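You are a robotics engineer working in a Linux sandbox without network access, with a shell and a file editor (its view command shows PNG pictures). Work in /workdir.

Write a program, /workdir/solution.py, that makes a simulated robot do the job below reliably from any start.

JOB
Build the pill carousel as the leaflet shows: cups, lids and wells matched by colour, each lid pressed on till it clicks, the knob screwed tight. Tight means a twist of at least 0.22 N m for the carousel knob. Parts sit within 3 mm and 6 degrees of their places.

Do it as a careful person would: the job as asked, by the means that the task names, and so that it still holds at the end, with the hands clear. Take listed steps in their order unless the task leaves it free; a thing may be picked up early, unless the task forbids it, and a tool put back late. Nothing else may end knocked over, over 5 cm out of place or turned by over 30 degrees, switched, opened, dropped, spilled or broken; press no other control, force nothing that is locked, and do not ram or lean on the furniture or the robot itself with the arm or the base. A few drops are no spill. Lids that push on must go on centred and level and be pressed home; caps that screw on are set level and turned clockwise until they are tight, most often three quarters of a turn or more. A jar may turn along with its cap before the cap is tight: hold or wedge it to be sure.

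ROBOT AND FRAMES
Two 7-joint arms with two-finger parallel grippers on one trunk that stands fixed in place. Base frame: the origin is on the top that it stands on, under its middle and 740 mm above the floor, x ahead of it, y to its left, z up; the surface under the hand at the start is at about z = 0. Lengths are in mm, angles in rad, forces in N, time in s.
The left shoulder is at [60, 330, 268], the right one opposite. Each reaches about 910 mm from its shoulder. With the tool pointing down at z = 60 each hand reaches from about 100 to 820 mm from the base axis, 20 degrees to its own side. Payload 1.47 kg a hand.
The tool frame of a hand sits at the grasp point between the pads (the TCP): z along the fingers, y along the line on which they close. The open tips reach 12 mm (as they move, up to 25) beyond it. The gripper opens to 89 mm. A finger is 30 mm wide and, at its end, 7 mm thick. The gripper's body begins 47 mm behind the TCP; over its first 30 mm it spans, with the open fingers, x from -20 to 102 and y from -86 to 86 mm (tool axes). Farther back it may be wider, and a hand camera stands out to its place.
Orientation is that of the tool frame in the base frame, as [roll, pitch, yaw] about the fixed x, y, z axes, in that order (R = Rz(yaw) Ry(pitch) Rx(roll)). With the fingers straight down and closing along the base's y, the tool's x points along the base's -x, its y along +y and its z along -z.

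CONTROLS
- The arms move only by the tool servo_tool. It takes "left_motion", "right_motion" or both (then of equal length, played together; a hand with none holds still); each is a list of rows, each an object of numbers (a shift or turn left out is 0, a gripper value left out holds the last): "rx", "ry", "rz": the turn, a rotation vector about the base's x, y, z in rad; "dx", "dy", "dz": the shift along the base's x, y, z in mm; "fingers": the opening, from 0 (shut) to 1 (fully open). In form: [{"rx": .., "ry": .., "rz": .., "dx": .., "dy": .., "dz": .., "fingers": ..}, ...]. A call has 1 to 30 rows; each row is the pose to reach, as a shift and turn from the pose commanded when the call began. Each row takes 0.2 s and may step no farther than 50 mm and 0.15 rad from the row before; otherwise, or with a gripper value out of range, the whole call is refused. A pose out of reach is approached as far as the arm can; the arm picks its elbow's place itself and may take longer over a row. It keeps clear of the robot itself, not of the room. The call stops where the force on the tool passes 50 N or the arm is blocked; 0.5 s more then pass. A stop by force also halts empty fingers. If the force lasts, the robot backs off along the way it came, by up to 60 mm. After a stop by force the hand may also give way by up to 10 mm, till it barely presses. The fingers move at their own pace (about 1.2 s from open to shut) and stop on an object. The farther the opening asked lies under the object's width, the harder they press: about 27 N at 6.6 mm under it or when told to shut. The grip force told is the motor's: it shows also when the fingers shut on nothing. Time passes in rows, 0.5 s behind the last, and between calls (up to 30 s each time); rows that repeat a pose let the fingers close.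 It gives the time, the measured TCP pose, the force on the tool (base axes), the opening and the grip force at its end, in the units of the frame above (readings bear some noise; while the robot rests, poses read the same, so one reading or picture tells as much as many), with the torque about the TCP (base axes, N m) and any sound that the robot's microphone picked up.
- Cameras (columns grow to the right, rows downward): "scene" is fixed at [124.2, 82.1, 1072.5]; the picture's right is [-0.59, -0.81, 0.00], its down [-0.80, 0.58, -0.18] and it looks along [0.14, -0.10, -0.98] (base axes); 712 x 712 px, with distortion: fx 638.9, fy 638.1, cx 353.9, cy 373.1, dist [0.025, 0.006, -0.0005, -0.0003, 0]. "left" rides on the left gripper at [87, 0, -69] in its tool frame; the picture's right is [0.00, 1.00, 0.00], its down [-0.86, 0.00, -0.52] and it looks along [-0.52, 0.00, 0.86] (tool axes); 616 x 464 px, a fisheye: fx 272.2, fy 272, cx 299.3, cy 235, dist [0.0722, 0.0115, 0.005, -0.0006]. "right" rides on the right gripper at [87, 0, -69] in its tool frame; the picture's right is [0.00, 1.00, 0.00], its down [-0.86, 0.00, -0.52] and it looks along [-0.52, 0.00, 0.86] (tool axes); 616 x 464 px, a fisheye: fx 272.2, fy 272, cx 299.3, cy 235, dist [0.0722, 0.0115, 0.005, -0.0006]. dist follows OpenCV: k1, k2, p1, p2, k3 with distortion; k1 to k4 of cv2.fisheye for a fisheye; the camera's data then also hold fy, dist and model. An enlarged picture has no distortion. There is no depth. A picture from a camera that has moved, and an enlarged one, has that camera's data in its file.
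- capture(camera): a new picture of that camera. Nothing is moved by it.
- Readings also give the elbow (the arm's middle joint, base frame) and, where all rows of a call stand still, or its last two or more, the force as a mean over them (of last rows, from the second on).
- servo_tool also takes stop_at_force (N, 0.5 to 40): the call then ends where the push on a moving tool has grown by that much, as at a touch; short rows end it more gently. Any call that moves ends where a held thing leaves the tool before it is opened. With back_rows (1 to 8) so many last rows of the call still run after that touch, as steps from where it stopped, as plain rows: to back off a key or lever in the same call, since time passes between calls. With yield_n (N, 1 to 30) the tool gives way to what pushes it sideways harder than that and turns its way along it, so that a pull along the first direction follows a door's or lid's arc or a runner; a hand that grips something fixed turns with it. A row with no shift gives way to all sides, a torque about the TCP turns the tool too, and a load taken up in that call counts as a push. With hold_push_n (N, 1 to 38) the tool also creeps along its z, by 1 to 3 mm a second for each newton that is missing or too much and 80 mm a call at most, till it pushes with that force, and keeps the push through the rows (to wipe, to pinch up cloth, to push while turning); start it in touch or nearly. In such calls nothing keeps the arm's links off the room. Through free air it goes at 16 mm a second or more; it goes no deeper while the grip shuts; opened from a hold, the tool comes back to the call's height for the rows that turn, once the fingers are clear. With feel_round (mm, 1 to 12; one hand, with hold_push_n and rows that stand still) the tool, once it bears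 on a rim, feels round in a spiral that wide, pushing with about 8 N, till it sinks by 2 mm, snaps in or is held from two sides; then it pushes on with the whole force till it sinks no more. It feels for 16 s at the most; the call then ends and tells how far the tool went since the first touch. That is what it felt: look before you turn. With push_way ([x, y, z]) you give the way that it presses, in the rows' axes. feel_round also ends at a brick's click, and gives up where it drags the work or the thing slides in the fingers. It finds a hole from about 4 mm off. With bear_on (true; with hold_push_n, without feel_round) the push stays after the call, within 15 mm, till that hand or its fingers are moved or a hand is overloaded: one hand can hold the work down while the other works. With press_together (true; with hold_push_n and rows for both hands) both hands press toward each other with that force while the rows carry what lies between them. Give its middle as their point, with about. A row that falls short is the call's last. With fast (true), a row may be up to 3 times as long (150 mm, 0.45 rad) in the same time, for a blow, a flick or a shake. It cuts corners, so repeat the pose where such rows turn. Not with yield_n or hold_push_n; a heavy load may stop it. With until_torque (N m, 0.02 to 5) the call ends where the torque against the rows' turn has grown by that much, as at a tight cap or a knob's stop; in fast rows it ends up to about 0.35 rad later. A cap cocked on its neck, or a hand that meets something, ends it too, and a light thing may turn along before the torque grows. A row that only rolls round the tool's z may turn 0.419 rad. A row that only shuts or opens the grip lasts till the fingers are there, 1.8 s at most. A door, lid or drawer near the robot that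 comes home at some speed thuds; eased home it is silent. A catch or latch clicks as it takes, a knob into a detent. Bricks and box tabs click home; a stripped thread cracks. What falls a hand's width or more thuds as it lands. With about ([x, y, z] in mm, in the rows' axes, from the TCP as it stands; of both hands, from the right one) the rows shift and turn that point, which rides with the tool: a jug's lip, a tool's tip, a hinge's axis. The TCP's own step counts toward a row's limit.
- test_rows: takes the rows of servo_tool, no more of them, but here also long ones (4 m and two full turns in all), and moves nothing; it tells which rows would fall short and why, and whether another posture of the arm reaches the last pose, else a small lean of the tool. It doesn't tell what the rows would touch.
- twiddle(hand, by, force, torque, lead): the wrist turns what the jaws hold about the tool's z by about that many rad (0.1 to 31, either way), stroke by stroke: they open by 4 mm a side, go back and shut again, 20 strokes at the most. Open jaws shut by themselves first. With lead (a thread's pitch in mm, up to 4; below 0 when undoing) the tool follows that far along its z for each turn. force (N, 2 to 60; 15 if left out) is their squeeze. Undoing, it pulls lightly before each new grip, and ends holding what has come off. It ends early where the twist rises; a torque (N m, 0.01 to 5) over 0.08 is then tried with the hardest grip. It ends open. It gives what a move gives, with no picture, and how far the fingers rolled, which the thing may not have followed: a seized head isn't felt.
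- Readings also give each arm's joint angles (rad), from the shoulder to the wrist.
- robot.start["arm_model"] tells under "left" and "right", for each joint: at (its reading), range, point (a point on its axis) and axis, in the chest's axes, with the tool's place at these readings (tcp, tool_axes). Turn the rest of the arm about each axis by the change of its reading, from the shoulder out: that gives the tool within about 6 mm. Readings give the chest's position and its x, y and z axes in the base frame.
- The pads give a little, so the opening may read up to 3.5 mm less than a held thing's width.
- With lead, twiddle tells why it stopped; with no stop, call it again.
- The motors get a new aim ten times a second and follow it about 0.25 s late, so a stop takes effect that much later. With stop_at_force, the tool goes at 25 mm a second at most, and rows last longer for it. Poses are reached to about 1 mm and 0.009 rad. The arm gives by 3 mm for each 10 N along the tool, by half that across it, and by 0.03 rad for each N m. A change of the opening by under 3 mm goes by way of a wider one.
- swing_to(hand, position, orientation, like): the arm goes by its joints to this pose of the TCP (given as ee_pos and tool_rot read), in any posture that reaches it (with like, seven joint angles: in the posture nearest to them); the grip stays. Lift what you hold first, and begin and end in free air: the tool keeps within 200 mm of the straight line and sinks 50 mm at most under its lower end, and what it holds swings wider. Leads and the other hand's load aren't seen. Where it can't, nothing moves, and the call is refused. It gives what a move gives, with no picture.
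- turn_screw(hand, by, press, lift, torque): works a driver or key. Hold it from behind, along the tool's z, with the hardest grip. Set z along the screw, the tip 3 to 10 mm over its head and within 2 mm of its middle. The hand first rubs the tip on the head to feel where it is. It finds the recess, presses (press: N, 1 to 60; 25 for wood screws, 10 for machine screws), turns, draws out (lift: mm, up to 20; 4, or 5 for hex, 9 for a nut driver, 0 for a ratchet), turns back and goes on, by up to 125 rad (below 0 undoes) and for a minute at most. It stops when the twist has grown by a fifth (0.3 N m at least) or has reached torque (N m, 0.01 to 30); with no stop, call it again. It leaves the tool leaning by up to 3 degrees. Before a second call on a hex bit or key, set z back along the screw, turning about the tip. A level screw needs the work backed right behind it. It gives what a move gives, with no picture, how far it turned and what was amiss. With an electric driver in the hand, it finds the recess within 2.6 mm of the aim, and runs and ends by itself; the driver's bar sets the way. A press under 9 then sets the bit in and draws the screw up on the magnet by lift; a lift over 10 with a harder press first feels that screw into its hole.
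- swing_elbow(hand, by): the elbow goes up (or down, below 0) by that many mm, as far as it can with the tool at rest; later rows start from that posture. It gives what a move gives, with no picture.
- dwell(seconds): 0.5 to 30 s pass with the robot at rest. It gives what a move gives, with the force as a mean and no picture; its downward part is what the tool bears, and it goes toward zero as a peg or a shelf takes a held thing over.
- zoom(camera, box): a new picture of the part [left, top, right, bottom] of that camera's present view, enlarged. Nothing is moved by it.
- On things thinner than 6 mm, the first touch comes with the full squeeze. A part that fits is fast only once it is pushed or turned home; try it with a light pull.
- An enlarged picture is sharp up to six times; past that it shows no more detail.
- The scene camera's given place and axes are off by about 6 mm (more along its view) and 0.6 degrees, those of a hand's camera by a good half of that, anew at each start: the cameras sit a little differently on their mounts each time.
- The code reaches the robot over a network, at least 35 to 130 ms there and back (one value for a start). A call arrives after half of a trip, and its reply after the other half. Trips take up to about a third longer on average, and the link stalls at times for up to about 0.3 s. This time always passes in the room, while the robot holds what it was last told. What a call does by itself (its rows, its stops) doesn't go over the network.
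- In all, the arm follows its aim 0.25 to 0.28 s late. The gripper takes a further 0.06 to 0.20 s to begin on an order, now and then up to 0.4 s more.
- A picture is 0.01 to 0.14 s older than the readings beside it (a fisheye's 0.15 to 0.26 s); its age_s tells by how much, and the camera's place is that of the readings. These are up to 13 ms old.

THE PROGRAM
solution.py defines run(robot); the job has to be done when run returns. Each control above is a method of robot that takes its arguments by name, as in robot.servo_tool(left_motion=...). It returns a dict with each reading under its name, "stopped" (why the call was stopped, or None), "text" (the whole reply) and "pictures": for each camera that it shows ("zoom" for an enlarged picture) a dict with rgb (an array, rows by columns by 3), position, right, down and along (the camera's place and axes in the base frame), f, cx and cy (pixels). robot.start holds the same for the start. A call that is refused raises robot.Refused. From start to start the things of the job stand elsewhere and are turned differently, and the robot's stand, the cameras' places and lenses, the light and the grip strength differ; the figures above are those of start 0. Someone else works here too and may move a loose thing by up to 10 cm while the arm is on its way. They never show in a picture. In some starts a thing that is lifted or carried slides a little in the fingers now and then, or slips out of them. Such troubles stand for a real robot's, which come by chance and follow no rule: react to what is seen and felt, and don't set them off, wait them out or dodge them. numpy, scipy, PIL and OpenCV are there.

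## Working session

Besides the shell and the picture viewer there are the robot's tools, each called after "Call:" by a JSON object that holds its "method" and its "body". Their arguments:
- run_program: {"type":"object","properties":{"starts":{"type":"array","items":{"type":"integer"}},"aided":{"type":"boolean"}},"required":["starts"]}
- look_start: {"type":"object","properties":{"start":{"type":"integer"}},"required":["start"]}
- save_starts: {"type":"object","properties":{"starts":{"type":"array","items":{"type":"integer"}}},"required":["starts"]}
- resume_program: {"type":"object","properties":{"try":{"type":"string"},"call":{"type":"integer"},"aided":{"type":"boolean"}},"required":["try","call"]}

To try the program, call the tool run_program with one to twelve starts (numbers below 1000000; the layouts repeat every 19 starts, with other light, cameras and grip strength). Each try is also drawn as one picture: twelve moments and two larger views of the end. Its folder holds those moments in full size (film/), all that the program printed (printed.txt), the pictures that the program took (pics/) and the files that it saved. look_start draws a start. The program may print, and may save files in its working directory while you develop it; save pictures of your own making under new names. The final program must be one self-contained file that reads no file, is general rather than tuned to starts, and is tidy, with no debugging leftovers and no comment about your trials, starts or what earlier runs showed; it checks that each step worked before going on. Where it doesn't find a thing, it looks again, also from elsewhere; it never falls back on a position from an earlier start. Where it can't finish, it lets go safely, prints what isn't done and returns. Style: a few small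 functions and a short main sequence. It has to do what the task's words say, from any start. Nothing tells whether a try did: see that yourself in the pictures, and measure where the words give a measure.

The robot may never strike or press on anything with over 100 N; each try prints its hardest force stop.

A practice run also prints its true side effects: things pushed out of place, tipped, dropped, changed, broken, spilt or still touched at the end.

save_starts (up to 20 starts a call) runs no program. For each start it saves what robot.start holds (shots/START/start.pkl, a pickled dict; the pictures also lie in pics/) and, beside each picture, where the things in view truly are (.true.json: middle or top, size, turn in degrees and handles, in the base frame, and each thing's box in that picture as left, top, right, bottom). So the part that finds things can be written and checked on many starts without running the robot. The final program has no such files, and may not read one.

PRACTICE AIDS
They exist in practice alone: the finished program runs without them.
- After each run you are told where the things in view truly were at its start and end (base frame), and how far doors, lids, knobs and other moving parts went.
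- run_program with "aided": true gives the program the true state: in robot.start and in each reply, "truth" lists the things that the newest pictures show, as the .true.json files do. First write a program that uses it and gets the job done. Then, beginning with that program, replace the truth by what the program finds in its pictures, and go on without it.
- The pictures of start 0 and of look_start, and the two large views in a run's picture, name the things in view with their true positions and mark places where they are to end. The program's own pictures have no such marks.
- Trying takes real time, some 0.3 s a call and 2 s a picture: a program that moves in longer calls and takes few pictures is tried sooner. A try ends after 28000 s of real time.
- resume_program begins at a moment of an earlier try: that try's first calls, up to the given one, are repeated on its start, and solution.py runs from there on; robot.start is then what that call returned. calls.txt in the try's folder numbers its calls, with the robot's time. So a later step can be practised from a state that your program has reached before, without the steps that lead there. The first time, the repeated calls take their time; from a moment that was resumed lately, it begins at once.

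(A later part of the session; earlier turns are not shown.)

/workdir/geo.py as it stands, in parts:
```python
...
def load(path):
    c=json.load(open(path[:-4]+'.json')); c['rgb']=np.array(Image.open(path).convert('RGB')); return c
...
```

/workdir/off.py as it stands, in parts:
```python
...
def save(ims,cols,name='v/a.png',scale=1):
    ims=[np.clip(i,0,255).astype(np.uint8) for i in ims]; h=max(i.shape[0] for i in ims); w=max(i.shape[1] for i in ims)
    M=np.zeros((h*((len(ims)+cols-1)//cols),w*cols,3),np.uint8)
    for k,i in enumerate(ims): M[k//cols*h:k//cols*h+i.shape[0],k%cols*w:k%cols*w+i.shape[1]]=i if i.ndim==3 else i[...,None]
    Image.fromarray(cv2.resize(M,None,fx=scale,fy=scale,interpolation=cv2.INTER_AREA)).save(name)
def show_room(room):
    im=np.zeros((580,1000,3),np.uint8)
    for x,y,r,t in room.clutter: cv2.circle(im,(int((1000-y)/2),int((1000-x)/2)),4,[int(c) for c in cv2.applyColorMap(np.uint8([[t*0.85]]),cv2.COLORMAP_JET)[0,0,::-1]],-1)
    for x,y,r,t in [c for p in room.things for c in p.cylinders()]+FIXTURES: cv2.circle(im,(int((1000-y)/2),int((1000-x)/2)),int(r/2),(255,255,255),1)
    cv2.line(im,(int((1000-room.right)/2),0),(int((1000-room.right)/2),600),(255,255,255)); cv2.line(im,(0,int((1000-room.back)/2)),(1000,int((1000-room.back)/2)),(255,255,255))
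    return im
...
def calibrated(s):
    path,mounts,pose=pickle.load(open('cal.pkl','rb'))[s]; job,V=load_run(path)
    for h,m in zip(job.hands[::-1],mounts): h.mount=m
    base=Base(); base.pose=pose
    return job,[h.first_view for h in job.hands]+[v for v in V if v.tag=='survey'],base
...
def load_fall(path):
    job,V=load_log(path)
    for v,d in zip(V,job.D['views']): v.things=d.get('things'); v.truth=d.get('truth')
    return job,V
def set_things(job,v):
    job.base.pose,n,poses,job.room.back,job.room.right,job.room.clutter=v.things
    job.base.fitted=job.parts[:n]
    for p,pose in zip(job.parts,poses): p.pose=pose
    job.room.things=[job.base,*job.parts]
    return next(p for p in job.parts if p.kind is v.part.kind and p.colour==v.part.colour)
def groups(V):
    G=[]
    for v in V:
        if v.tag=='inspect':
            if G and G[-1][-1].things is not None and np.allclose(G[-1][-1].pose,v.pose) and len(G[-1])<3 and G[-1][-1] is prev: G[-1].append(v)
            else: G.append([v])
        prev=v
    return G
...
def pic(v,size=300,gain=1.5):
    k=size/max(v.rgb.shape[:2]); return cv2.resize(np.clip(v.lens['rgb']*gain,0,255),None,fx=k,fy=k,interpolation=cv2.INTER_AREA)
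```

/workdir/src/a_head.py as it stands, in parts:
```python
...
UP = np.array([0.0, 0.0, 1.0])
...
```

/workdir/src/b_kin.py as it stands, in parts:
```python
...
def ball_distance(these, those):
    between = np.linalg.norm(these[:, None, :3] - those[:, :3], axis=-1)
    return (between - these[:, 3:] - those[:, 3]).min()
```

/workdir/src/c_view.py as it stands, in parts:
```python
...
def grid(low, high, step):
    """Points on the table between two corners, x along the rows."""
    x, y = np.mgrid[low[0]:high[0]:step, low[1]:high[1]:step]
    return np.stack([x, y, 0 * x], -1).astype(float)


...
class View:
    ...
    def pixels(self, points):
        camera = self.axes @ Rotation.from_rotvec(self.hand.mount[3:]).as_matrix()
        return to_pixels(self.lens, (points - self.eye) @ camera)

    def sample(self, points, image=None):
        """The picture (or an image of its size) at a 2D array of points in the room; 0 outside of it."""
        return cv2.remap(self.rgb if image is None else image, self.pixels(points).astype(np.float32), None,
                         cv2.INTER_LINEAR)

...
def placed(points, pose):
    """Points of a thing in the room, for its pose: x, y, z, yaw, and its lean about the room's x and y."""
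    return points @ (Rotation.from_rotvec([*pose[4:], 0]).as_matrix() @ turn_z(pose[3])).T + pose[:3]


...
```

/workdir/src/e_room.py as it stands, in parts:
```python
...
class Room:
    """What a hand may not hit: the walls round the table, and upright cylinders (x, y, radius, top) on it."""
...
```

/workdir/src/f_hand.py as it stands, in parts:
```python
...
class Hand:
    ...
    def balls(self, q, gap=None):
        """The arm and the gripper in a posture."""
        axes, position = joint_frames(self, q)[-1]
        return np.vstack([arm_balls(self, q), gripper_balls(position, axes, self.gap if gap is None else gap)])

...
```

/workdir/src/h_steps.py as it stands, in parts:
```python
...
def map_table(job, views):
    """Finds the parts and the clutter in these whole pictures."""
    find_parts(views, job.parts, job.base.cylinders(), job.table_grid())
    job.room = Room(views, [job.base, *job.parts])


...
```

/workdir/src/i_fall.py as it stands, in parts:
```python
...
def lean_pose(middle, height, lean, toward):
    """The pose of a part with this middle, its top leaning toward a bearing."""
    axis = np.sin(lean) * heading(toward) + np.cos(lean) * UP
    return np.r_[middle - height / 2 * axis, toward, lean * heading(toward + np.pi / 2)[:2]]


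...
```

View /workdir/runs/035_start38/film.png

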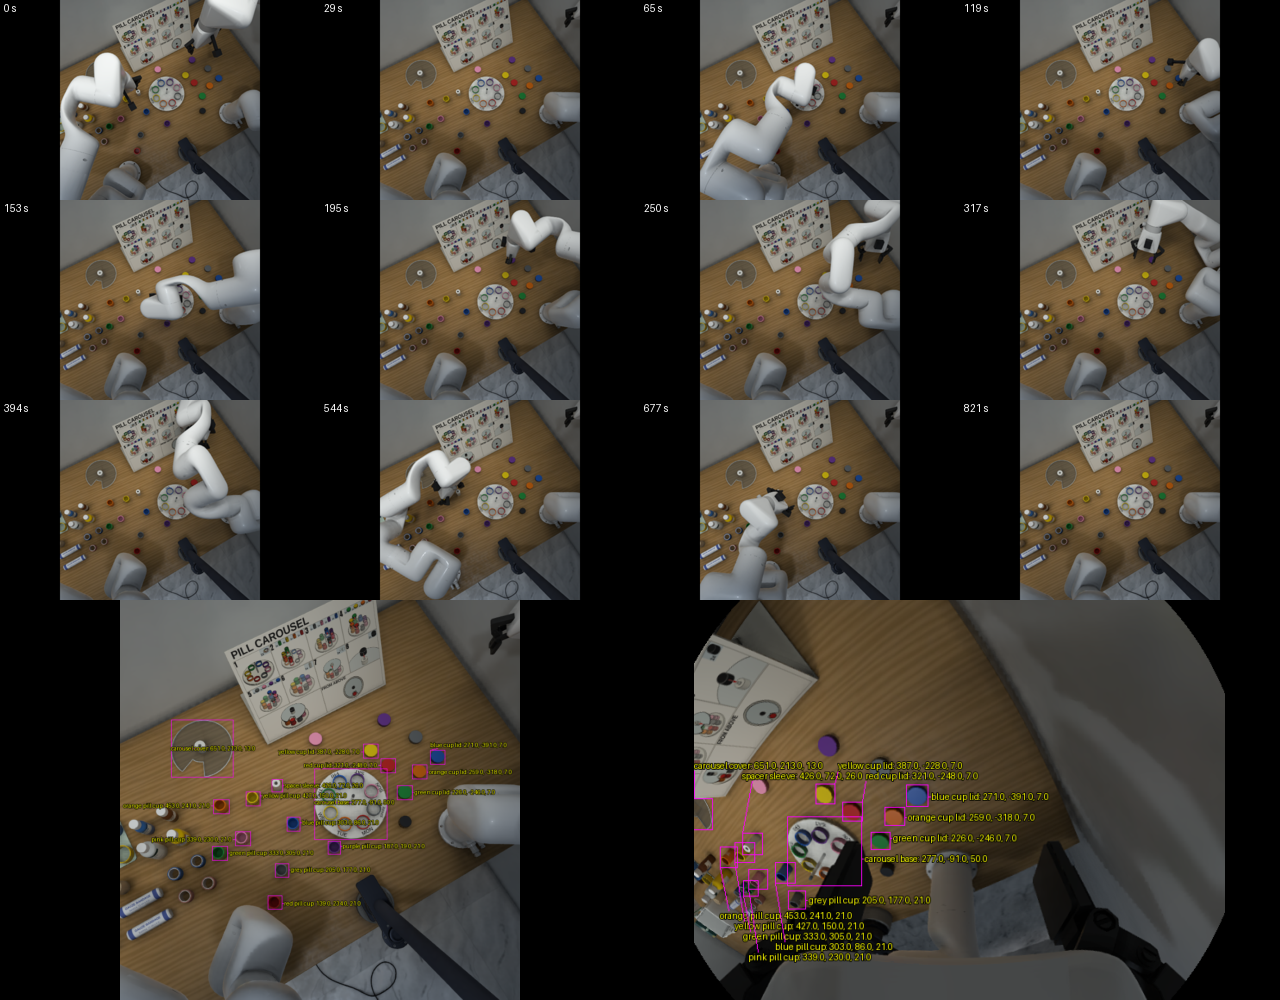

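```bash
cd /workdir; export OMP_NUM_THREADS=1; cat > t21.py <<'E'
from off import *
import pickle
R=pickle.load(open('runs/035_start38/rows.pkl','rb'))
job,V=load_fall('runs/034_start38'); H={h.name:h for h in job.hands}
v=[v for v in V if v.things][0]; set_things(job,v)
out=[]
for n,a,b,ok,note,c in R:
    h=H[n]; B=h.balls(b,89)
    st='OK ' if ok and abs(c-b).max()<0.5 else 'DIV' if ok else 'REF' if note!=1 else 'SPL'
    out.append((st,n,b,[ball_distance(B[27:],B[:12]),ball_distance(B[33:],B[12:24]),ball_distance(B[18:27],B[:9]),ball_distance(B[21:27],B[:12]),ball_distance(B[24:33],B[:6]), ball_distance(B[12:],np.array([[0,0,z,45] for z in range(0,900,30)]))]))
for o in out:
    if o[0]!='OK ': print(o[0],o[1],o[2],np.array(o[3]))
for k in range(6):
    print(k)
    for o in sorted(out,key=lambda o:o[3][k])[:9]: print('  ',o[0],o[1],o[2],np.array(o[3]))
print('q6')
for o in sorted(out,key=lambda o:o[2][5])[:14]: print('  ',o[0],o[1],o[2],np.array(o[3]))
print('q4')
for o in sorted(out,key=lambda o:-o[2][3])[:14]: print('  ',o[0],o[1],o[2],np.array(o[3]))
S=[v for v in V if v.tag=='survey' and v.hand.name=='left']
save([show_room(job.room)]+[pic(v,600) for v in S[:5]],3,scale=0.55)
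E
python t21.py
```

```text
REF right [-0.56 -0.82  1.16  2.95 -0.01 -0.56 -1.06] [ 17.03 157.35   5.92   5.92  17.03  90.07]
SPL right [-0.73 -0.75  1.79  2.74 -0.85  1.65  1.53] [ 58.81 159.16  38.92  38.92  58.81  18.93]
REF right [-0.23 -1.11  1.11  2.97 -0.01  1.2   1.79] [ 12.88 186.69   3.97   3.97  12.88  82.16]
REF left [-1.03  1.05  1.76  2.83  0.82 -1.09 -1.35] [ 30.69 107.3    3.68   3.68   3.68 212.05]
DIV left [ 0.13 -0.2   0.76  2.74  0.03 -1.02  0.43] [103.28 114.8   65.41  65.41 103.28 138.81]
SPL left [-1.   -0.69  1.76  2.53 -0.96  1.88 -1.21] [ 87.25 139.38  75.57  75.57 112.88  29.54]
0
   REF right [-0.23 -1.11  1.11  2.97 -0.01  1.2   1.79] [ 12.88 186.69   3.97   3.97  12.88  82.16]
   OK  left [ 0.18 -1.04  0.53  2.93 -0.04  1.54 -0.97] [ 16.21 166.87  46.95  46.95  66.05 145.81]
   REF right [-0.56 -0.82  1.16  2.95 -0.01 -0.56 -1.06] [ 17.03 157.35   5.92   5.92  17.03  90.07]
   OK  left [ 1.7  -0.54 -0.16  2.85 -0.53  1.72  2.76] [ 22.54 140.07 107.3   62.4   88.2    1.64]
   OK  right [-0.97 -0.94  0.87  2.69  0.88  1.84  0.3 ] [ 26.17 139.13  66.79  66.79  73.33  15.14]
   OK  right [-1.27 -0.42  1.51  2.87  0.16 -0.56  0.45] [ 30.4  157.    11.22  11.22  29.37  98.56]
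   OK  left [-0.01  0.62  1.38  2.8   0.9  -1.39 -0.58] [30.49 72.32 17.44 17.44 19.61 26.86]
   REF left [-1.03  1.05  1.76  2.83  0.82 -1.09 -1.35] [ 30.69 107.3    3.68   3.68   3.68 212.05]
   OK  left [-1.35  1.01  1.67  2.3  -0.5   2.07 -2.45] [ 33.04 111.39 110.06 104.89 126.13 319.81]
1
   OK  left [ 0.39  1.47 -1.66  1.08  0.98  2.69  2.51] [208.26  22.66 172.8  144.31 405.1  294.14]
   OK  right [ 1.17  1.68 -1.98  1.42  1.    2.7  -0.22] [191.3   26.76 170.35 141.77 366.85 102.1 ]
   OK  right [ 1.18  1.73 -2.07  1.15  1.07  2.76  2.1 ] [198.22  28.01 164.4  144.34 398.48  90.72]
   OK  left [ 0.71  1.26 -1.14  0.69  0.66  2.47  2.68] [236.35  42.31 172.21 138.83 435.37 216.66]
   OK  left [-0.47  1.54  1.96  2.07 -1.45  2.48 -0.17] [174.16  56.93 122.48 118.63 248.   293.64]
   OK  right [-0.29  1.52  1.67  1.46 -0.68  2.5  -2.13] [179.44  66.02 141.97 141.02 323.58 291.67]
   OK  left [ 0.2  -0.57  1.07  2.46 -0.97  2.41 -0.23] [ 95.72  67.78  97.85  93.95 141.11   1.17]
   OK  left [ 1.64  0.83 -1.21  1.8   0.66  2.21  2.94] [201.71  69.68 186.04 130.87 313.26  22.11]
   OK  left [-0.01  0.62  1.38  2.8   0.9  -1.39 -0.58] [30.49 72.32 17.44 17.44 19.61 26.86]
2
   REF left [-1.03  1.05  1.76  2.83  0.82 -1.09 -1.35] [ 30.69 107.3    3.68   3.68   3.68 212.05]
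   REF right [-0.23 -1.11  1.11  2.97 -0.01  1.2   1.79] [ 12.88 186.69   3.97   3.97  12.88  82.16]
   REF right [-0.56 -0.82  1.16  2.95 -0.01 -0.56 -1.06] [ 17.03 157.35   5.92   5.92  17.03  90.07]
   OK  right [-1.27 -0.42  1.51  2.87  0.16 -0.56  0.45] [ 30.4  157.    11.22  11.22  29.37  98.56]
   OK  left [ 2.25 -1.33 -1.19  3.03  1.   -0.62 -1.97] [ 43.83 152.59  14.01  14.01  14.01  94.85]
   OK  left [-0.01  0.62  1.38  2.8   0.9  -1.39 -0.58] [30.49 72.32 17.44 17.44 19.61 26.86]
   OK  left [-0.02 -1.02  0.39  3.06  1.04  0.84  1.78] [ 42.87 199.01  19.93  19.93  19.93 184.45]
   OK  right [-0.48  0.53  1.53  2.74  0.26 -0.6  -0.76] [ 65.47 154.2   35.7   35.7   58.5  108.08]
   SPL right [-0.73 -0.75  1.79  2.74 -0.85  1.65  1.53] [ 58.81 159.16  38.92  38.92  58.81  18.93]
3
   REF left [-1.03  1.05  1.76  2.83  0.82 -1.09 -1.35] [ 30.69 107.3    3.68   3.68   3.68 212.05]
   REF right [-0.23 -1.11  1.11  2.97 -0.01  1.2   1.79] [ 12.88 186.69   3.97   3.97  12.88  82.16]
   REF right [-0.56 -0.82  1.16  2.95 -0.01 -0.56 -1.06] [ 17.03 157.35   5.92   5.92  17.03  90.07]
   OK  right [-1.27 -0.42  1.51  2.87  0.16 -0.56  0.45] [ 30.4  157.    11.22  11.22  29.37  98.56]
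   OK  left [ 2.25 -1.33 -1.19  3.03  1.   -0.62 -1.97] [ 43.83 152.59  14.01  14.01  14.01  94.85]
   OK  left [-0.01  0.62  1.38  2.8   0.9  -1.39 -0.58] [30.49 72.32 17.44 17.44 19.61 26.86]
   OK  left [-0.02 -1.02  0.39  3.06  1.04  0.84  1.78] [ 42.87 199.01  19.93  19.93  19.93 184.45]
   OK  right [-0.48  0.53  1.53  2.74  0.26 -0.6  -0.76] [ 65.47 154.2   35.7   35.7   58.5  108.08]
   SPL right [-0.73 -0.75  1.79  2.74 -0.85  1.65  1.53] [ 58.81 159.16  38.92  38.92  58.81  18.93]
4
   REF left [-1.03  1.05  1.76  2.83  0.82 -1.09 -1.35] [ 30.69 107.3    3.68   3.68   3.68 212.05]
   REF right [-0.23 -1.11  1.11  2.97 -0.01  1.2   1.79] [ 12.88 186.69   3.97   3.97  12.88  82.16]
   OK  left [ 2.25 -1.33 -1.19  3.03  1.   -0.62 -1.97] [ 43.83 152.59  14.01  14.01  14.01  94.85]
   REF right [-0.56 -0.82  1.16  2.95 -0.01 -0.56 -1.06] [ 17.03 157.35   5.92   5.92  17.03  90.07]
   OK  left [-0.01  0.62  1.38  2.8   0.9  -1.39 -0.58] [30.49 72.32 17.44 17.44 19.61 26.86]
   OK  left [-0.02 -1.02  0.39  3.06  1.04  0.84  1.78] [ 42.87 199.01  19.93  19.93  19.93 184.45]
   OK  right [-1.27 -0.42  1.51  2.87  0.16 -0.56  0.45] [ 30.4  157.    11.22  11.22  29.37  98.56]
   OK  left [ 1.49 -0.89 -1.49  3.08 -0.43 -0.29 -0.86] [ 36.64 176.32  64.05  40.67  36.64 247.51]
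   OK  right [ 2.78 -0.85 -1.46  3.02  0.47 -1.07 -1.01] [ 55.33 110.14  41.2   41.2   41.2   65.38]
5
   OK  left [ 0.08  0.36  1.65  1.91 -0.27  1.6   2.17] [196.12 162.47 132.46 126.33 270.   -12.25]
   OK  left [ 2.16  0.33 -0.76  2.48  1.33 -0.59 -0.41] [205.22 154.5  161.82  92.01 161.82   0.03]
   OK  left [ 0.2  -0.57  1.07  2.46 -0.97  2.41 -0.23] [ 95.72  67.78  97.85  93.95 141.11   1.17]
   OK  left [ 1.7  -0.54 -0.16  2.85 -0.53  1.72  2.76] [ 22.54 140.07 107.3   62.4   88.2    1.64]
   OK  right [-0.57 -0.48  1.73  2.34 -0.89  0.59  2.02] [163.8  202.01 104.69 102.35 172.82   2.29]
   OK  left [-0.39 -0.99  1.52  2.72  0.28  0.19  1.09] [ 72.12 197.15  40.14  40.14  64.17   8.89]
   OK  right [ 1.94  0.72 -1.35  1.95  0.14  1.2  -1.35] [303.99 186.67 183.11 124.29 299.23  14.05]
   OK  right [-0.97 -0.94  0.87  2.69  0.88  1.84  0.3 ] [ 26.17 139.13  66.79  66.79  73.33  15.14]
   SPL right [-0.73 -0.75  1.79  2.74 -0.85  1.65  1.53] [ 58.81 159.16  38.92  38.92  58.81  18.93]
q6
   OK  left [-0.01  0.62  1.38  2.8   0.9  -1.39 -0.58] [30.49 72.32 17.44 17.44 19.61 26.86]
   OK  left [ 0.25  0.42 -0.16  2.65  0.14 -1.22 -0.1 ] [164.17  93.04 138.86  79.   161.81 245.98]
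   OK  left [-0.65  1.01  1.53  2.7   0.61 -1.22 -1.16] [ 62.86  93.07  41.74  41.74  53.12 178.03]
   OK  right [ 1.26  0.48 -1.09  2.63 -0.92 -1.2   0.54] [161.56  95.22 159.3   80.87 161.56 130.85]
   OK  left [ 0.2  -0.22  0.25  2.49  0.37 -1.13  1.79] [183.18 102.67 137.57  91.78 194.17 202.75]
   OK  right [ 0.97  0.24 -1.52  2.83 -1.36 -1.1   0.42] [ 97.03 105.69 117.65  64.26  97.03 212.87]
   REF left [-1.03  1.05  1.76  2.83  0.82 -1.09 -1.35] [ 30.69 107.3    3.68   3.68   3.68 212.05]
   OK  right [ 2.78 -0.85 -1.46  3.02  0.47 -1.07 -1.01] [ 55.33 110.14  41.2   41.2   41.2   65.38]
   DIV left [ 0.13 -0.2   0.76  2.74  0.03 -1.02  0.43] [103.28 114.8   65.41  65.41 103.28 138.81]
   OK  left [ 1.78  0.58 -1.31  2.7  -0.5  -1.01  0.71] [147.02 115.67 143.66  74.95 147.02  50.68]
   OK  left [-0.12  0.42  1.08  2.67  0.58 -1.   -0.51] [ 99.3  116.96  60.07  60.07  86.44 136.16]
   OK  left [ 0.66  0.22 -0.21  2.69 -0.76 -0.92  0.22] [153.54 125.56 136.47  76.05 153.54 189.74]
   OK  left [-0.11 -0.61  0.09  2.67  0.33 -0.84 -0.98] [174.57 132.63 120.17  77.21 154.47 196.23]
   OK  right [ 1.77  0.25 -1.15  2.7  -0.34 -0.69  0.4 ] [151.83 146.88 144.4   74.98 151.83 125.38]
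q4
   OK  left [ 1.49 -0.89 -1.49  3.08 -0.43 -0.29 -0.86] [ 36.64 176.32  64.05  40.67  36.64 247.51]
   OK  left [-0.02 -1.02  0.39  3.06  1.04  0.84  1.78] [ 42.87 199.01  19.93  19.93  19.93 184.45]
   OK  right [ 0.65 -0.84 -0.1   3.04 -0.79  1.66  2.46] [ 36.69 158.37  70.84  44.75  56.44 206.38]
   OK  left [ 2.25 -1.33 -1.19  3.03  1.   -0.62 -1.97] [ 43.83 152.59  14.01  14.01  14.01  94.85]
   OK  right [ 2.78 -0.85 -1.46  3.02  0.47 -1.07 -1.01] [ 55.33 110.14  41.2   41.2   41.2   65.38]
   REF right [-0.23 -1.11  1.11  2.97 -0.01  1.2   1.79] [ 12.88 186.69   3.97   3.97  12.88  82.16]
   OK  right [-0.06 -1.12  0.    2.97 -0.    1.29 -0.73] [ 76.86 182.36  75.76  50.92  87.56 235.83]
   OK  right [ 0.81 -1.08 -0.    2.96 -0.    1.26 -2.01] [ 67.34 183.96  78.27  52.29  91.67 127.24]
   REF right [-0.56 -0.82  1.16  2.95 -0.01 -0.56 -1.06] [ 17.03 157.35   5.92   5.92  17.03  90.07]
   OK  right [-0.53 -1.02 -0.    2.94 -0.    1.22  2.48] [ 64.57 185.9   81.84  54.22  97.52 131.69]
   OK  left [ 0.18 -1.04  0.53  2.93 -0.04  1.54 -0.97] [ 16.21 166.87  46.95  46.95  66.05 145.81]
   OK  left [-0.45 -1.12  0.45  2.92  0.42  1.32  0.8 ] [ 70.03 180.75  54.24  54.24  81.86 134.21]
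   OK  left [-0.13 -1.12  0.45  2.92  0.42  1.32  1.24] [ 54.46 180.77  54.27  54.27  81.92 158.89]
   OK  right [ 0.83 -0.93 -0.    2.91 -0.    1.17 -0.01] [ 98.42 188.3   87.4   57.19 106.59 138.24]
```

View /workdir/v/a.png

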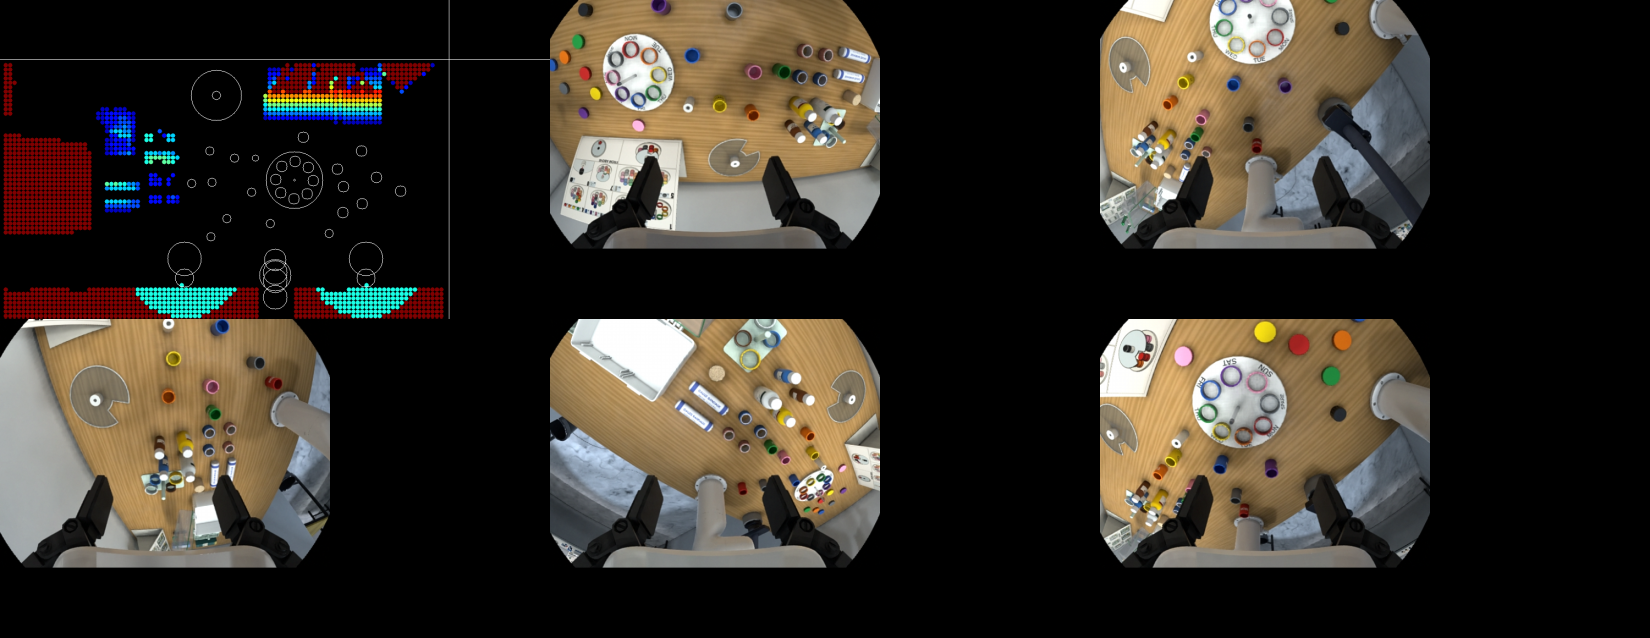

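```bash
cd /workdir; export OMP_NUM_THREADS=1; cat > t22.py <<'E'
from off import *
job,V=load_fall('runs/034_start38')
S=[v for v in V if v.tag=='survey' and v.hand.name=='left']
ims=[]
for v in S[:6]:
    p=v.pixels(np.array([530,590,80.])).astype(int); im=np.clip(v.lens['rgb']*1.6,0,255).astype(np.uint8).copy()
    for z in range(0,251,50):
        cv2.circle(im,v.pixels(np.array([530,572.,z])).astype(int).tolist(),1,(255,0,0),-1)
    im=cv2.copyMakeBorder(im,200,200,200,200,cv2.BORDER_CONSTANT); p=np.clip(p,-100,700)+200
    ims.append(cv2.resize(im[p[1]-90:p[1]+90,p[0]-90:p[0]+90],None,fx=2.5,fy=2.5,interpolation=cv2.INTER_CUBIC))
save(ims,3)
E
python t22.py
```

```text
(no output)
```

View /workdir/v/a.png

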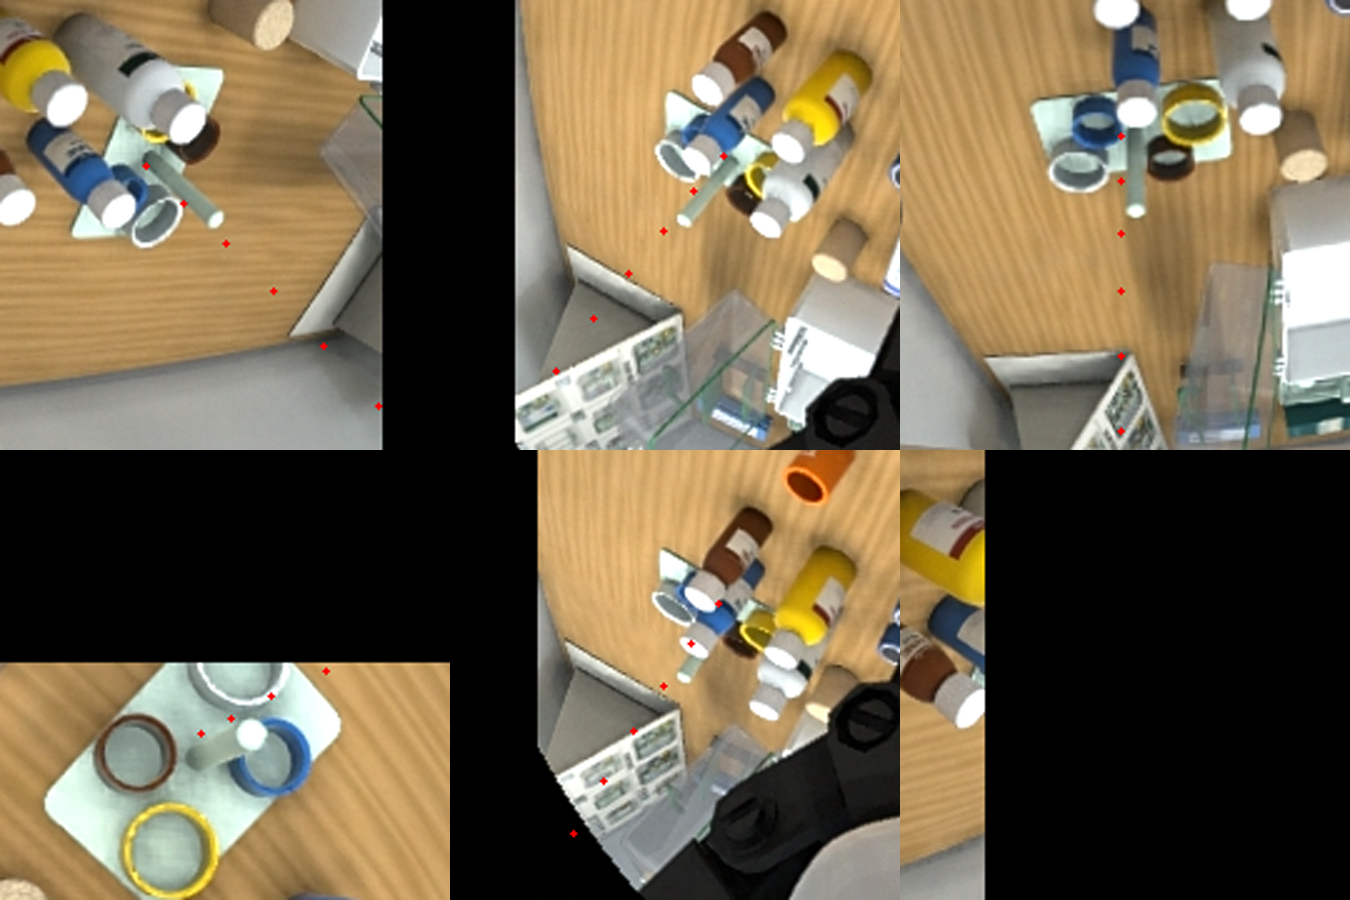

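```bash
cd /workdir; export OMP_NUM_THREADS=1; cat t14.py; cat > t23.py <<'E'
from off import *
ims=[]
for s in range(19):
    job,V,base=calibrated(s); job.base=base
    job.room=Room(V,[]); map_table(job,V); im=show_room(job.room); cv2.putText(im,str(s),(10,570),0,1.5,(255,255,255),2); ims.append(im[100:,:900])
save(ims,4,scale=0.45)
E
time python t23.py
```

```text
from off import *
import off, glob, sys
old=off.shade
def new(view, centre, radius):
    around = heading(np.arange(24) * np.pi / 12)[None]
    ring, table = view.sample(centre + radius * around)[0], view.sample(centre * (1, 1, 0) + (radius + 28) * around)[0]
    ring=ring[ring.min(1).argsort()[:8]]
    return np.r_[np.median(tint(ring), axis=0) - view.hand.white, np.log((np.median(ring.mean(1)) + 1) / (np.median(table.mean(1)) + 1))]
for path in sorted(glob.glob('runs/029_*')+glob.glob('runs/033_*'))[int(sys.argv[1])::2]:
    job,V=load_fall(path); views=[v for v in V if v.tag=='survey']; job.room=Room(views,[])
    out=[]
    for f in (old,new):
        off.shade=f
        find_parts(views,job.parts,job.base.cylinders(),job.table_grid())
        out.append(([p.pose for p in job.parts],np.array([p.merit for p in job.parts])))
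    print(path[-7:],all(np.allclose(a,b) for a,b in zip(out[0][0],out[1][0])),out[0][1][:8],out[1][1][:8],out[1][1][16:],flush=True)Traceback (most recent call last):
  File "/workdir/t23.py", line 4, in <module>
    job,V,base=calibrated(s); job.base=base
               ~~~~~~~~~~^^^
  File "/workdir/off.py", line 31, in calibrated
    path,mounts,pose=pickle.load(open('cal.pkl','rb'))[s]; job,V=load_run(path)
                     ~~~~~~~~~~~~~~~~~~~~~~~~~~~~~~~~~^^^
KeyError: 0

real	0m0.504s
user	0m0.302s
sys	0m0.060s
```

```bash
cd /workdir; export OMP_NUM_THREADS=1; cat > t23.py <<'E'
from off import *
ims=[]
for path in sorted(glob.glob('runs/029_*')+glob.glob('runs/033_*')+glob.glob('runs/032_start31')):
    job,V=load_fall(path); V=[v for v in V if v.tag=='survey']
    job.room=Room(V,[]); map_table(job,V); im=show_room(job.room); cv2.putText(im,path[-2:],(10,570),0,1.5,(255,255,255),2); ims.append(im[100:,:900])
save(ims,4,scale=0.45)
E
time python t23.py
```

```text
real	3m31.200s
user	3m26.241s
sys	0m8.871s
```

View /workdir/v/a.png

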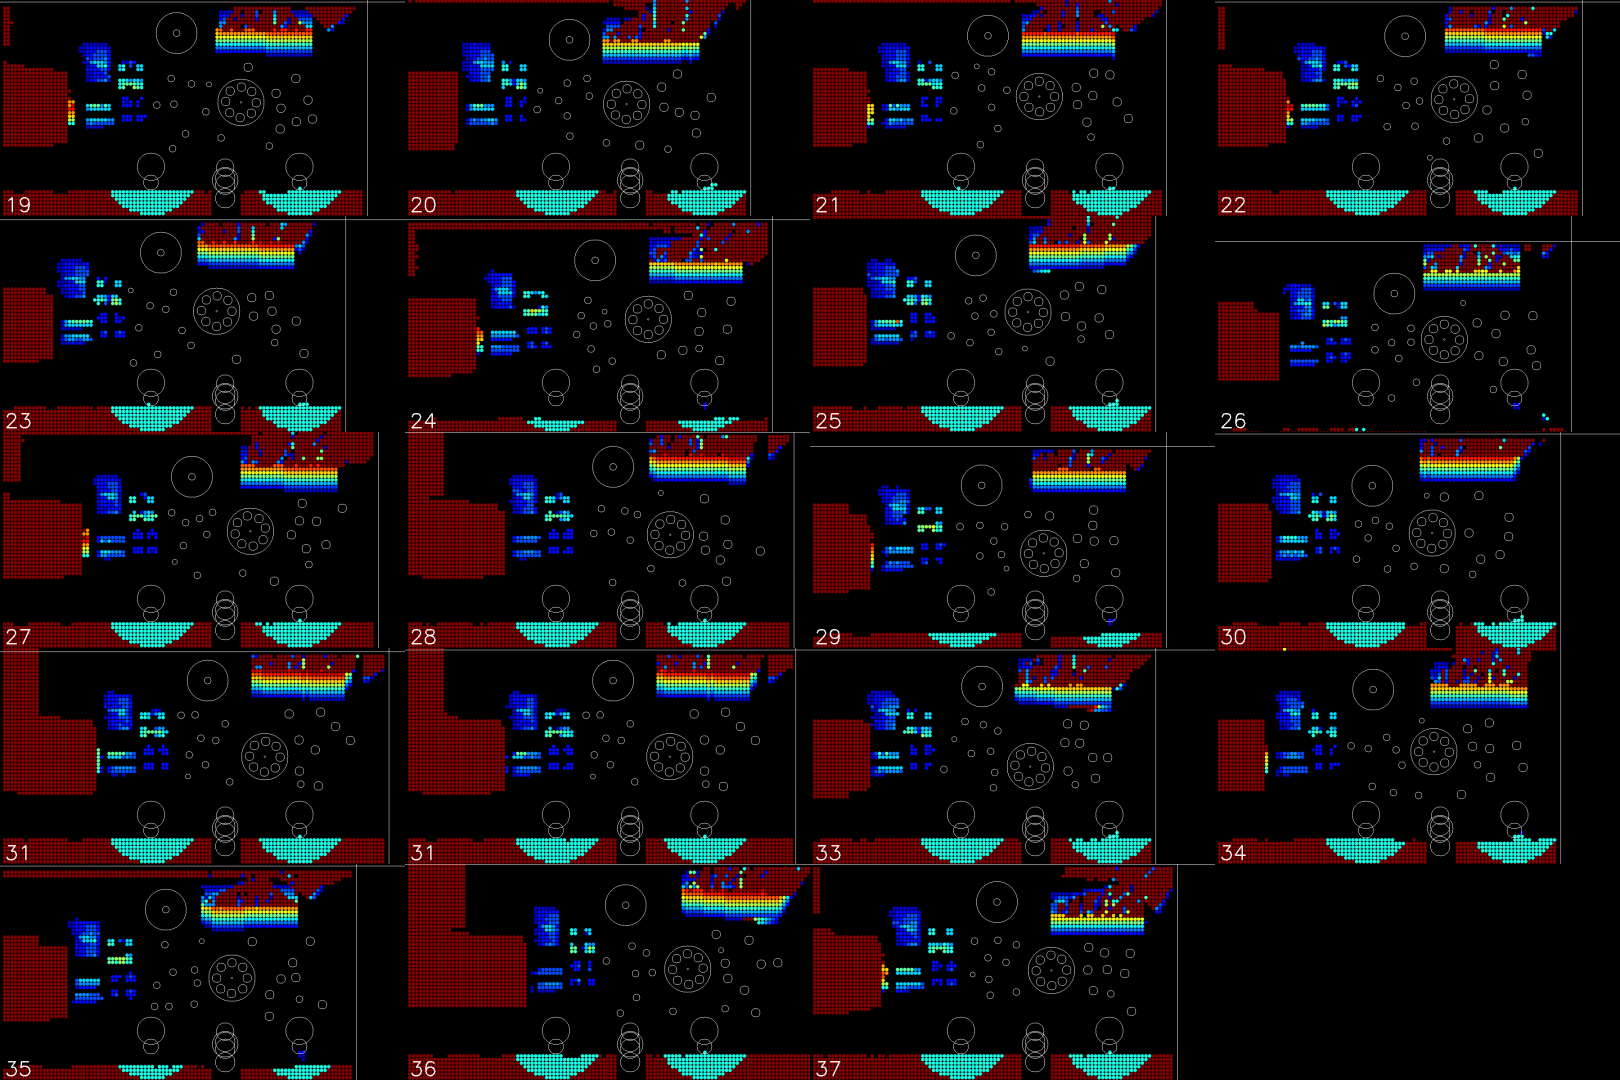

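```bash
cd /workdir; export OMP_NUM_THREADS=1; cat t17.py t18.py t19.py t16.py
```

```text
from off import *
import glob,sys,io,contextlib,re,os
paths=sorted(sum([glob.glob('runs/'+p) for p in sys.argv[1:]],[]))
C=pickle.load(open('/tmp/ends.pkl','rb')) if os.path.exists('/tmp/ends.pkl') else {}
for path in paths:
    job,V=load_fall(path)
    for n,g in enumerate(groups(V)):
        if len(g)<2 or not g[0].part.kind.hollow or (path,n) in C: continue
        part=set_things(job,g[0])
        with contextlib.redirect_stdout(io.StringIO()): C[path,n]=fit_silhouette(job,g,part,g[0].pose)
pickle.dump(C,open('/tmp/ends.pkl','wb'))
from off import *
import sys
C=pickle.load(open('/tmp/ends.pkl','rb')); ims=[]
for path in sorted({p for p,n in C if sys.argv[1] in p}):
    job,V=load_fall(path); G=groups(V)
    for (p,n),pose in C.items():
        if p!=path or pose is None: continue
        g=G[n]; kind=g[0].part.kind; lean=np.linalg.norm(pose[4:])
        if kind is CUP and lean<1: continue
        mid=placed(kind.height/2*UP,pose); best=[]
        for P in (pose,lean_pose(mid,kind.height,np.pi-lean,pose[3]+np.pi)):
            top=placed(kind.height*UP,P)
            for v in g:
                f=(v.eye-top)@(top-P[:3])/kind.height/np.linalg.norm(v.eye-top)
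                if f>0.2: best.append((f,v,P))
        for f,v,P in sorted(best,key=lambda b:-b[0])[:2]:
            pts=placed((grid((-24,-24),(24,24),0.4)+kind.height*UP).reshape(-1,3),P).reshape(120,120,3)
            im=v.sample(pts); im=im*200/np.percentile(im,98); im=np.ascontiguousarray(np.clip(im,0,255).astype(np.uint8)); cv2.putText(im,'%.2f'%f,(2,12),0,0.45,(255,255,255)); ims.append(im)
save(ims,10)
from off import *
import sys
C=pickle.load(open('/tmp/ends.pkl','rb')); ims=[]
for path in sorted({p for p,n in C if sys.argv[1] in p}):
    job,V=load_fall(path); G=groups(V)
    for (p,n),pose in C.items():
        if p!=path or pose is None: continue
        g=G[n]; kind=g[0].part.kind; lean=np.linalg.norm(pose[4:]); mid=placed(kind.height/2*UP,pose)
        import io,contextlib; buf=io.StringIO()
        with contextlib.redirect_stdout(buf): e=[hollow_evidence(g,kind,P) for P in (pose,lean_pose(mid,kind.height,np.pi-lean,pose[3]+np.pi))]
        print(path[-2:],g[0].part,'lean %.0f'%np.degrees(lean),g[0].truth and g[0].truth['tilt'],'%.3f'%(e[0]-e[1]),' '.join(buf.getvalue().split()).replace('hollow','h'))
from off import *
import glob,sys,io,contextlib,re
ims=[]
paths=sorted(sum([glob.glob('runs/'+p) for p in sys.argv[2:]],[]))
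n=0
for path in paths:
    job,V=load_fall(path)
    for g in groups(V):
        n+=1
        if n%2!=int(sys.argv[1]) or len(g)<2: continue
        part=set_things(job,g[0]); t=time.time(); buf=io.StringIO()
        with contextlib.redirect_stdout(buf): pose=fit_silhouette(job,g,part,g[0].pose)
        T=g[0].truth; r,h=body(part.kind); txt=buf.getvalue()
        near=T and np.linalg.norm((g[0].pose-T['centre'])[:2])<40
        print(path[5:8],path[-2:],part.colour[:4],part.kind.name,('T tilt %d'%T['tilt'] if near else 'T none' if T else '?'),'|',
              'None' if pose is None else 'err %.1f lean %.0f'%(np.linalg.norm(placed(h/2*UP,pose)-T['centre']) if T else -1,np.degrees(np.linalg.norm(pose[4:]))),
              re.sub(' +',' ',re.sub(r'silhouette the \w+ \w+ \d \[.*?\]','',txt.replace('\n',''))).replace('inside','i').replace('beside','b').replace('support','s').replace('hollow','h'),'%.0fs'%(time.time()-t),flush=True)
```

```bash
cd /workdir; export OMP_NUM_THREADS=1; python t17.py '034_*' && python t18.py 034
```

```text
(no output)
```

View /workdir/v/a.png

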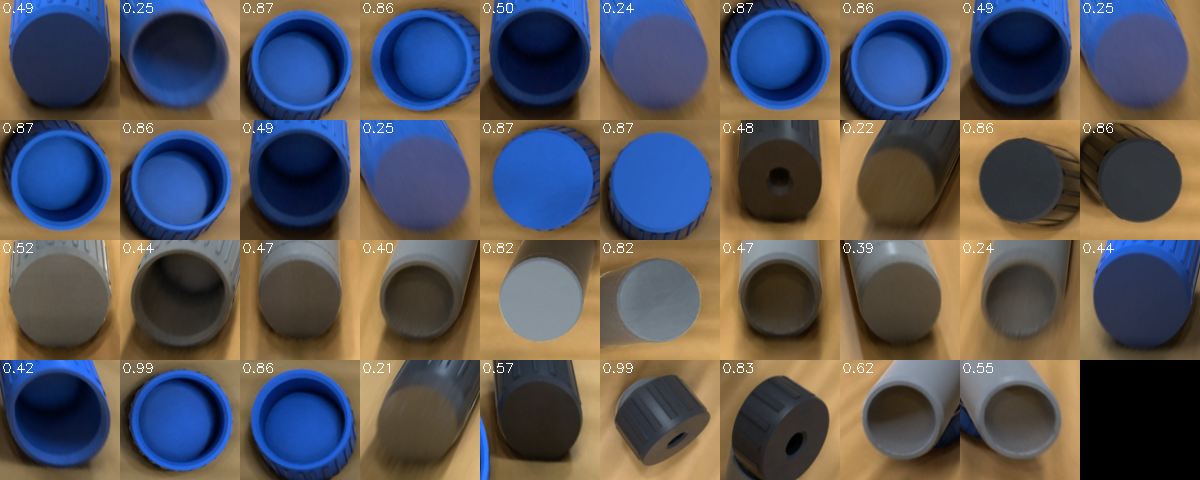

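```bash
cd /workdir; export OMP_NUM_THREADS=1; cat > t24.py <<'E'
from off import *
import sys
C=pickle.load(open('/tmp/ends.pkl','rb')); rows=[]
def rough(view,kind,pose,margin):
    disc=grid((-21,-21),(21,21),1).reshape(-1,3); disc=disc[np.linalg.norm(disc,axis=1)<kind.radius-margin]
    light=np.log(view.sample(placed(disc+kind.height*UP,pose)[None])[0].mean(-1)+4)
    A=disc+UP
    return np.std(light-A@np.linalg.lstsq(A,light,rcond=None)[0])
for path in sorted({p for p,n in C}):
    job,V=load_fall(path); G=groups(V)
    for (p,n),pose in C.items():
        if p!=path or pose is None: continue
        g=G[n]; kind=g[0].part.kind; lean=np.linalg.norm(pose[4:]); mid=placed(kind.height/2*UP,pose); out=''
        for P in (pose,lean_pose(mid,kind.height,np.pi-lean,pose[3]+np.pi)):
            top=placed(kind.height*UP,P); out+=' |'
            for v in g:
                f=(v.eye-top)@(top-P[:3])/kind.height/np.linalg.norm(v.eye-top)
                if f>0.1: out+=' (%.2f: %.3f %.3f)'%(f,rough(v,kind,P,2),rough(v,kind,P,4))
        print(path[5:8],path[-2:],g[0].part.colour[:3],kind.name,'%.0f'%np.degrees(lean),out)
E
python t24.py
```

```text
033 31 gre cup 2  | (0.83: 0.294 0.219) (0.80: 0.143 0.138) (0.86: 0.197 0.144) |
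033 31 pin cup 90  | (0.45: 0.031 0.024) | (0.27: 0.134 0.068)
033 31 ora lid 144  | | (0.82: 0.013 0.012) (0.36: 0.027 0.018) (0.84: 0.017 0.015)
033 31 ora cup 90  | (0.59: 0.036 0.021) |
033 33 gre cup 90  | (0.37: 0.146 0.102) | (0.39: 0.032 0.021)
033 33 pin cup 90  | (0.27: 0.163 0.064) | (0.23: 0.023 0.014)
033 33 ora lid 180  | | (0.86: 0.026 0.023) (0.87: 0.008 0.008) (0.86: 0.013 0.011)
033 33 ora cup 0  | (0.83: 0.395 0.195) (0.82: 0.198 0.044) (0.82: 0.346 0.110) |
033 34 gre cup 90  | (0.37: 0.114 0.091) | (0.39: 0.063 0.037)
033 34 pin cup 90  | (0.21: 0.244 0.101) (0.30: 0.161 0.117) | (0.59: 0.018 0.015)
033 34 ora lid 0  | (0.77: 0.006 0.005) (0.99: 0.012 0.011) (0.93: 0.016 0.014) |
033 34 ora cup 0  | (0.84: 0.380 0.211) (0.83: 0.264 0.098) (0.82: 0.270 0.092) |
033 35 gre cup 0  | (0.84: 0.323 0.216) (0.82: 0.302 0.095) (0.90: 0.352 0.231) |
033 35 pin cup 90  | (0.30: 0.153 0.093) (0.12: 0.290 0.165) | (0.43: 0.022 0.013)
033 35 ora lid 180  | | (0.93: 0.007 0.006) (0.85: 0.048 0.040) (0.87: 0.004 0.004)
033 35 ora cup 90  | (0.31: 0.132 0.077) | (0.15: 0.034 0.025) (0.19: 0.023 0.017)
033 36 gre cup 2  | (0.81: 0.314 0.230) (0.79: 0.205 0.096) (0.92: 0.224 0.156) |
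033 36 pin cup 90  | (0.37: 0.028 0.015) | (0.14: 0.158 0.099) (0.22: 0.196 0.074)
033 36 ora lid 0  | (0.86: 0.006 0.005) (0.93: 0.010 0.008) (0.86: 0.025 0.021) |
033 36 ora cup 90  | (0.48: 0.073 0.035) | (0.14: 0.121 0.088) (0.19: 0.225 0.139)
033 37 gre cup 0  | (0.99: 0.438 0.326) (0.82: 0.285 0.126) (0.99: 0.465 0.374) |
033 37 pin cup 31  | (0.52: 0.200 0.059) (0.76: 0.312 0.067) (0.89: 0.345 0.218) |
033 37 ora lid 118  | | (0.51: 0.017 0.015) (0.68: 0.019 0.018)
034 38 blu lid 90  | (0.49: 0.050 0.024) | (0.25: 0.149 0.089) (0.25: 0.123 0.085)
034 38 blu lid 180  | | (0.86: 0.333 0.305) (0.87: 0.392 0.361) (0.86: 0.253 0.199)
034 38 blu lid 90  | (0.50: 0.323 0.307) | (0.24: 0.034 0.022) (0.23: 0.029 0.012)
034 38 blu lid 180  | | (0.87: 0.336 0.302) (0.86: 0.414 0.379) (0.86: 0.251 0.200)
034 38 blu lid 90  | (0.49: 0.326 0.312) | (0.25: 0.038 0.024) (0.23: 0.029 0.012)
034 38 blu lid 180  | | (0.87: 0.326 0.301) (0.86: 0.409 0.381) (0.86: 0.245 0.195)
034 38 blu lid 90  | (0.25: 0.029 0.019) (0.24: 0.029 0.012) | (0.49: 0.330 0.308)
034 38 blu lid 0  | (0.86: 0.006 0.006) (0.87: 0.006 0.006) (0.87: 0.031 0.027) |
034 38 bla knob 90  | (0.21: 0.034 0.024) (0.22: 0.104 0.043) | (0.48: 0.241 0.273)
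034 38 bla knob 0  | (0.86: 0.019 0.018) (0.86: 0.006 0.006) (0.86: 0.015 0.014) |
034 38 gre lid 90  | (0.26: 0.097 0.071) (0.44: 0.260 0.245) | (0.52: 0.049 0.033)
034 38 gre cup 90  | (0.21: 0.150 0.078) (0.40: 0.134 0.091) | (0.47: 0.054 0.034)
034 38 gre cup 180  | | (0.82: 0.008 0.007) (0.82: 0.004 0.004) (0.82: 0.031 0.025)
034 38 gre cup 90  | (0.47: 0.133 0.089) | (0.12: 0.038 0.024) (0.19: 0.032 0.019)
034 38 gre cup 90  | (0.24: 0.125 0.095) | (0.39: 0.036 0.024)
034 39 blu lid 90  | (0.44: 0.040 0.019) | (0.42: 0.396 0.370)
034 39 blu lid 180  | | (0.99: 0.402 0.424) (0.86: 0.352 0.320) (0.86: 0.277 0.227)
034 39 bla knob 90  | (0.21: 0.039 0.027) | (0.10: 0.293 0.324)
034 39 bla knob 90  | (0.57: 0.043 0.031) | (0.15: 0.283 0.315) (0.13: 0.294 0.325)
034 39 gre cup 177  | | (0.68: 0.341 0.352) (0.83: 0.325 0.347) (0.99: 0.200 0.218)
034 39 gre cup 72  | (0.55: 0.145 0.082) (0.62: 0.236 0.088) |
034 39 gre cup 0  | (0.82: 0.356 0.109) (0.81: 0.252 0.087) (0.99: 0.499 0.399) |
034 39 gre cup 1  | (0.82: 0.342 0.108) (0.81: 0.264 0.092) (0.99: 0.506 0.402) |
034 39 gre cup 35  | (0.43: 0.287 0.094) (0.99: 0.356 0.247) (0.74: 0.253 0.069) |
034 39 gre cup 36  | (0.48: 0.262 0.076) (0.99: 0.371 0.213) (0.72: 0.250 0.062) |
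```

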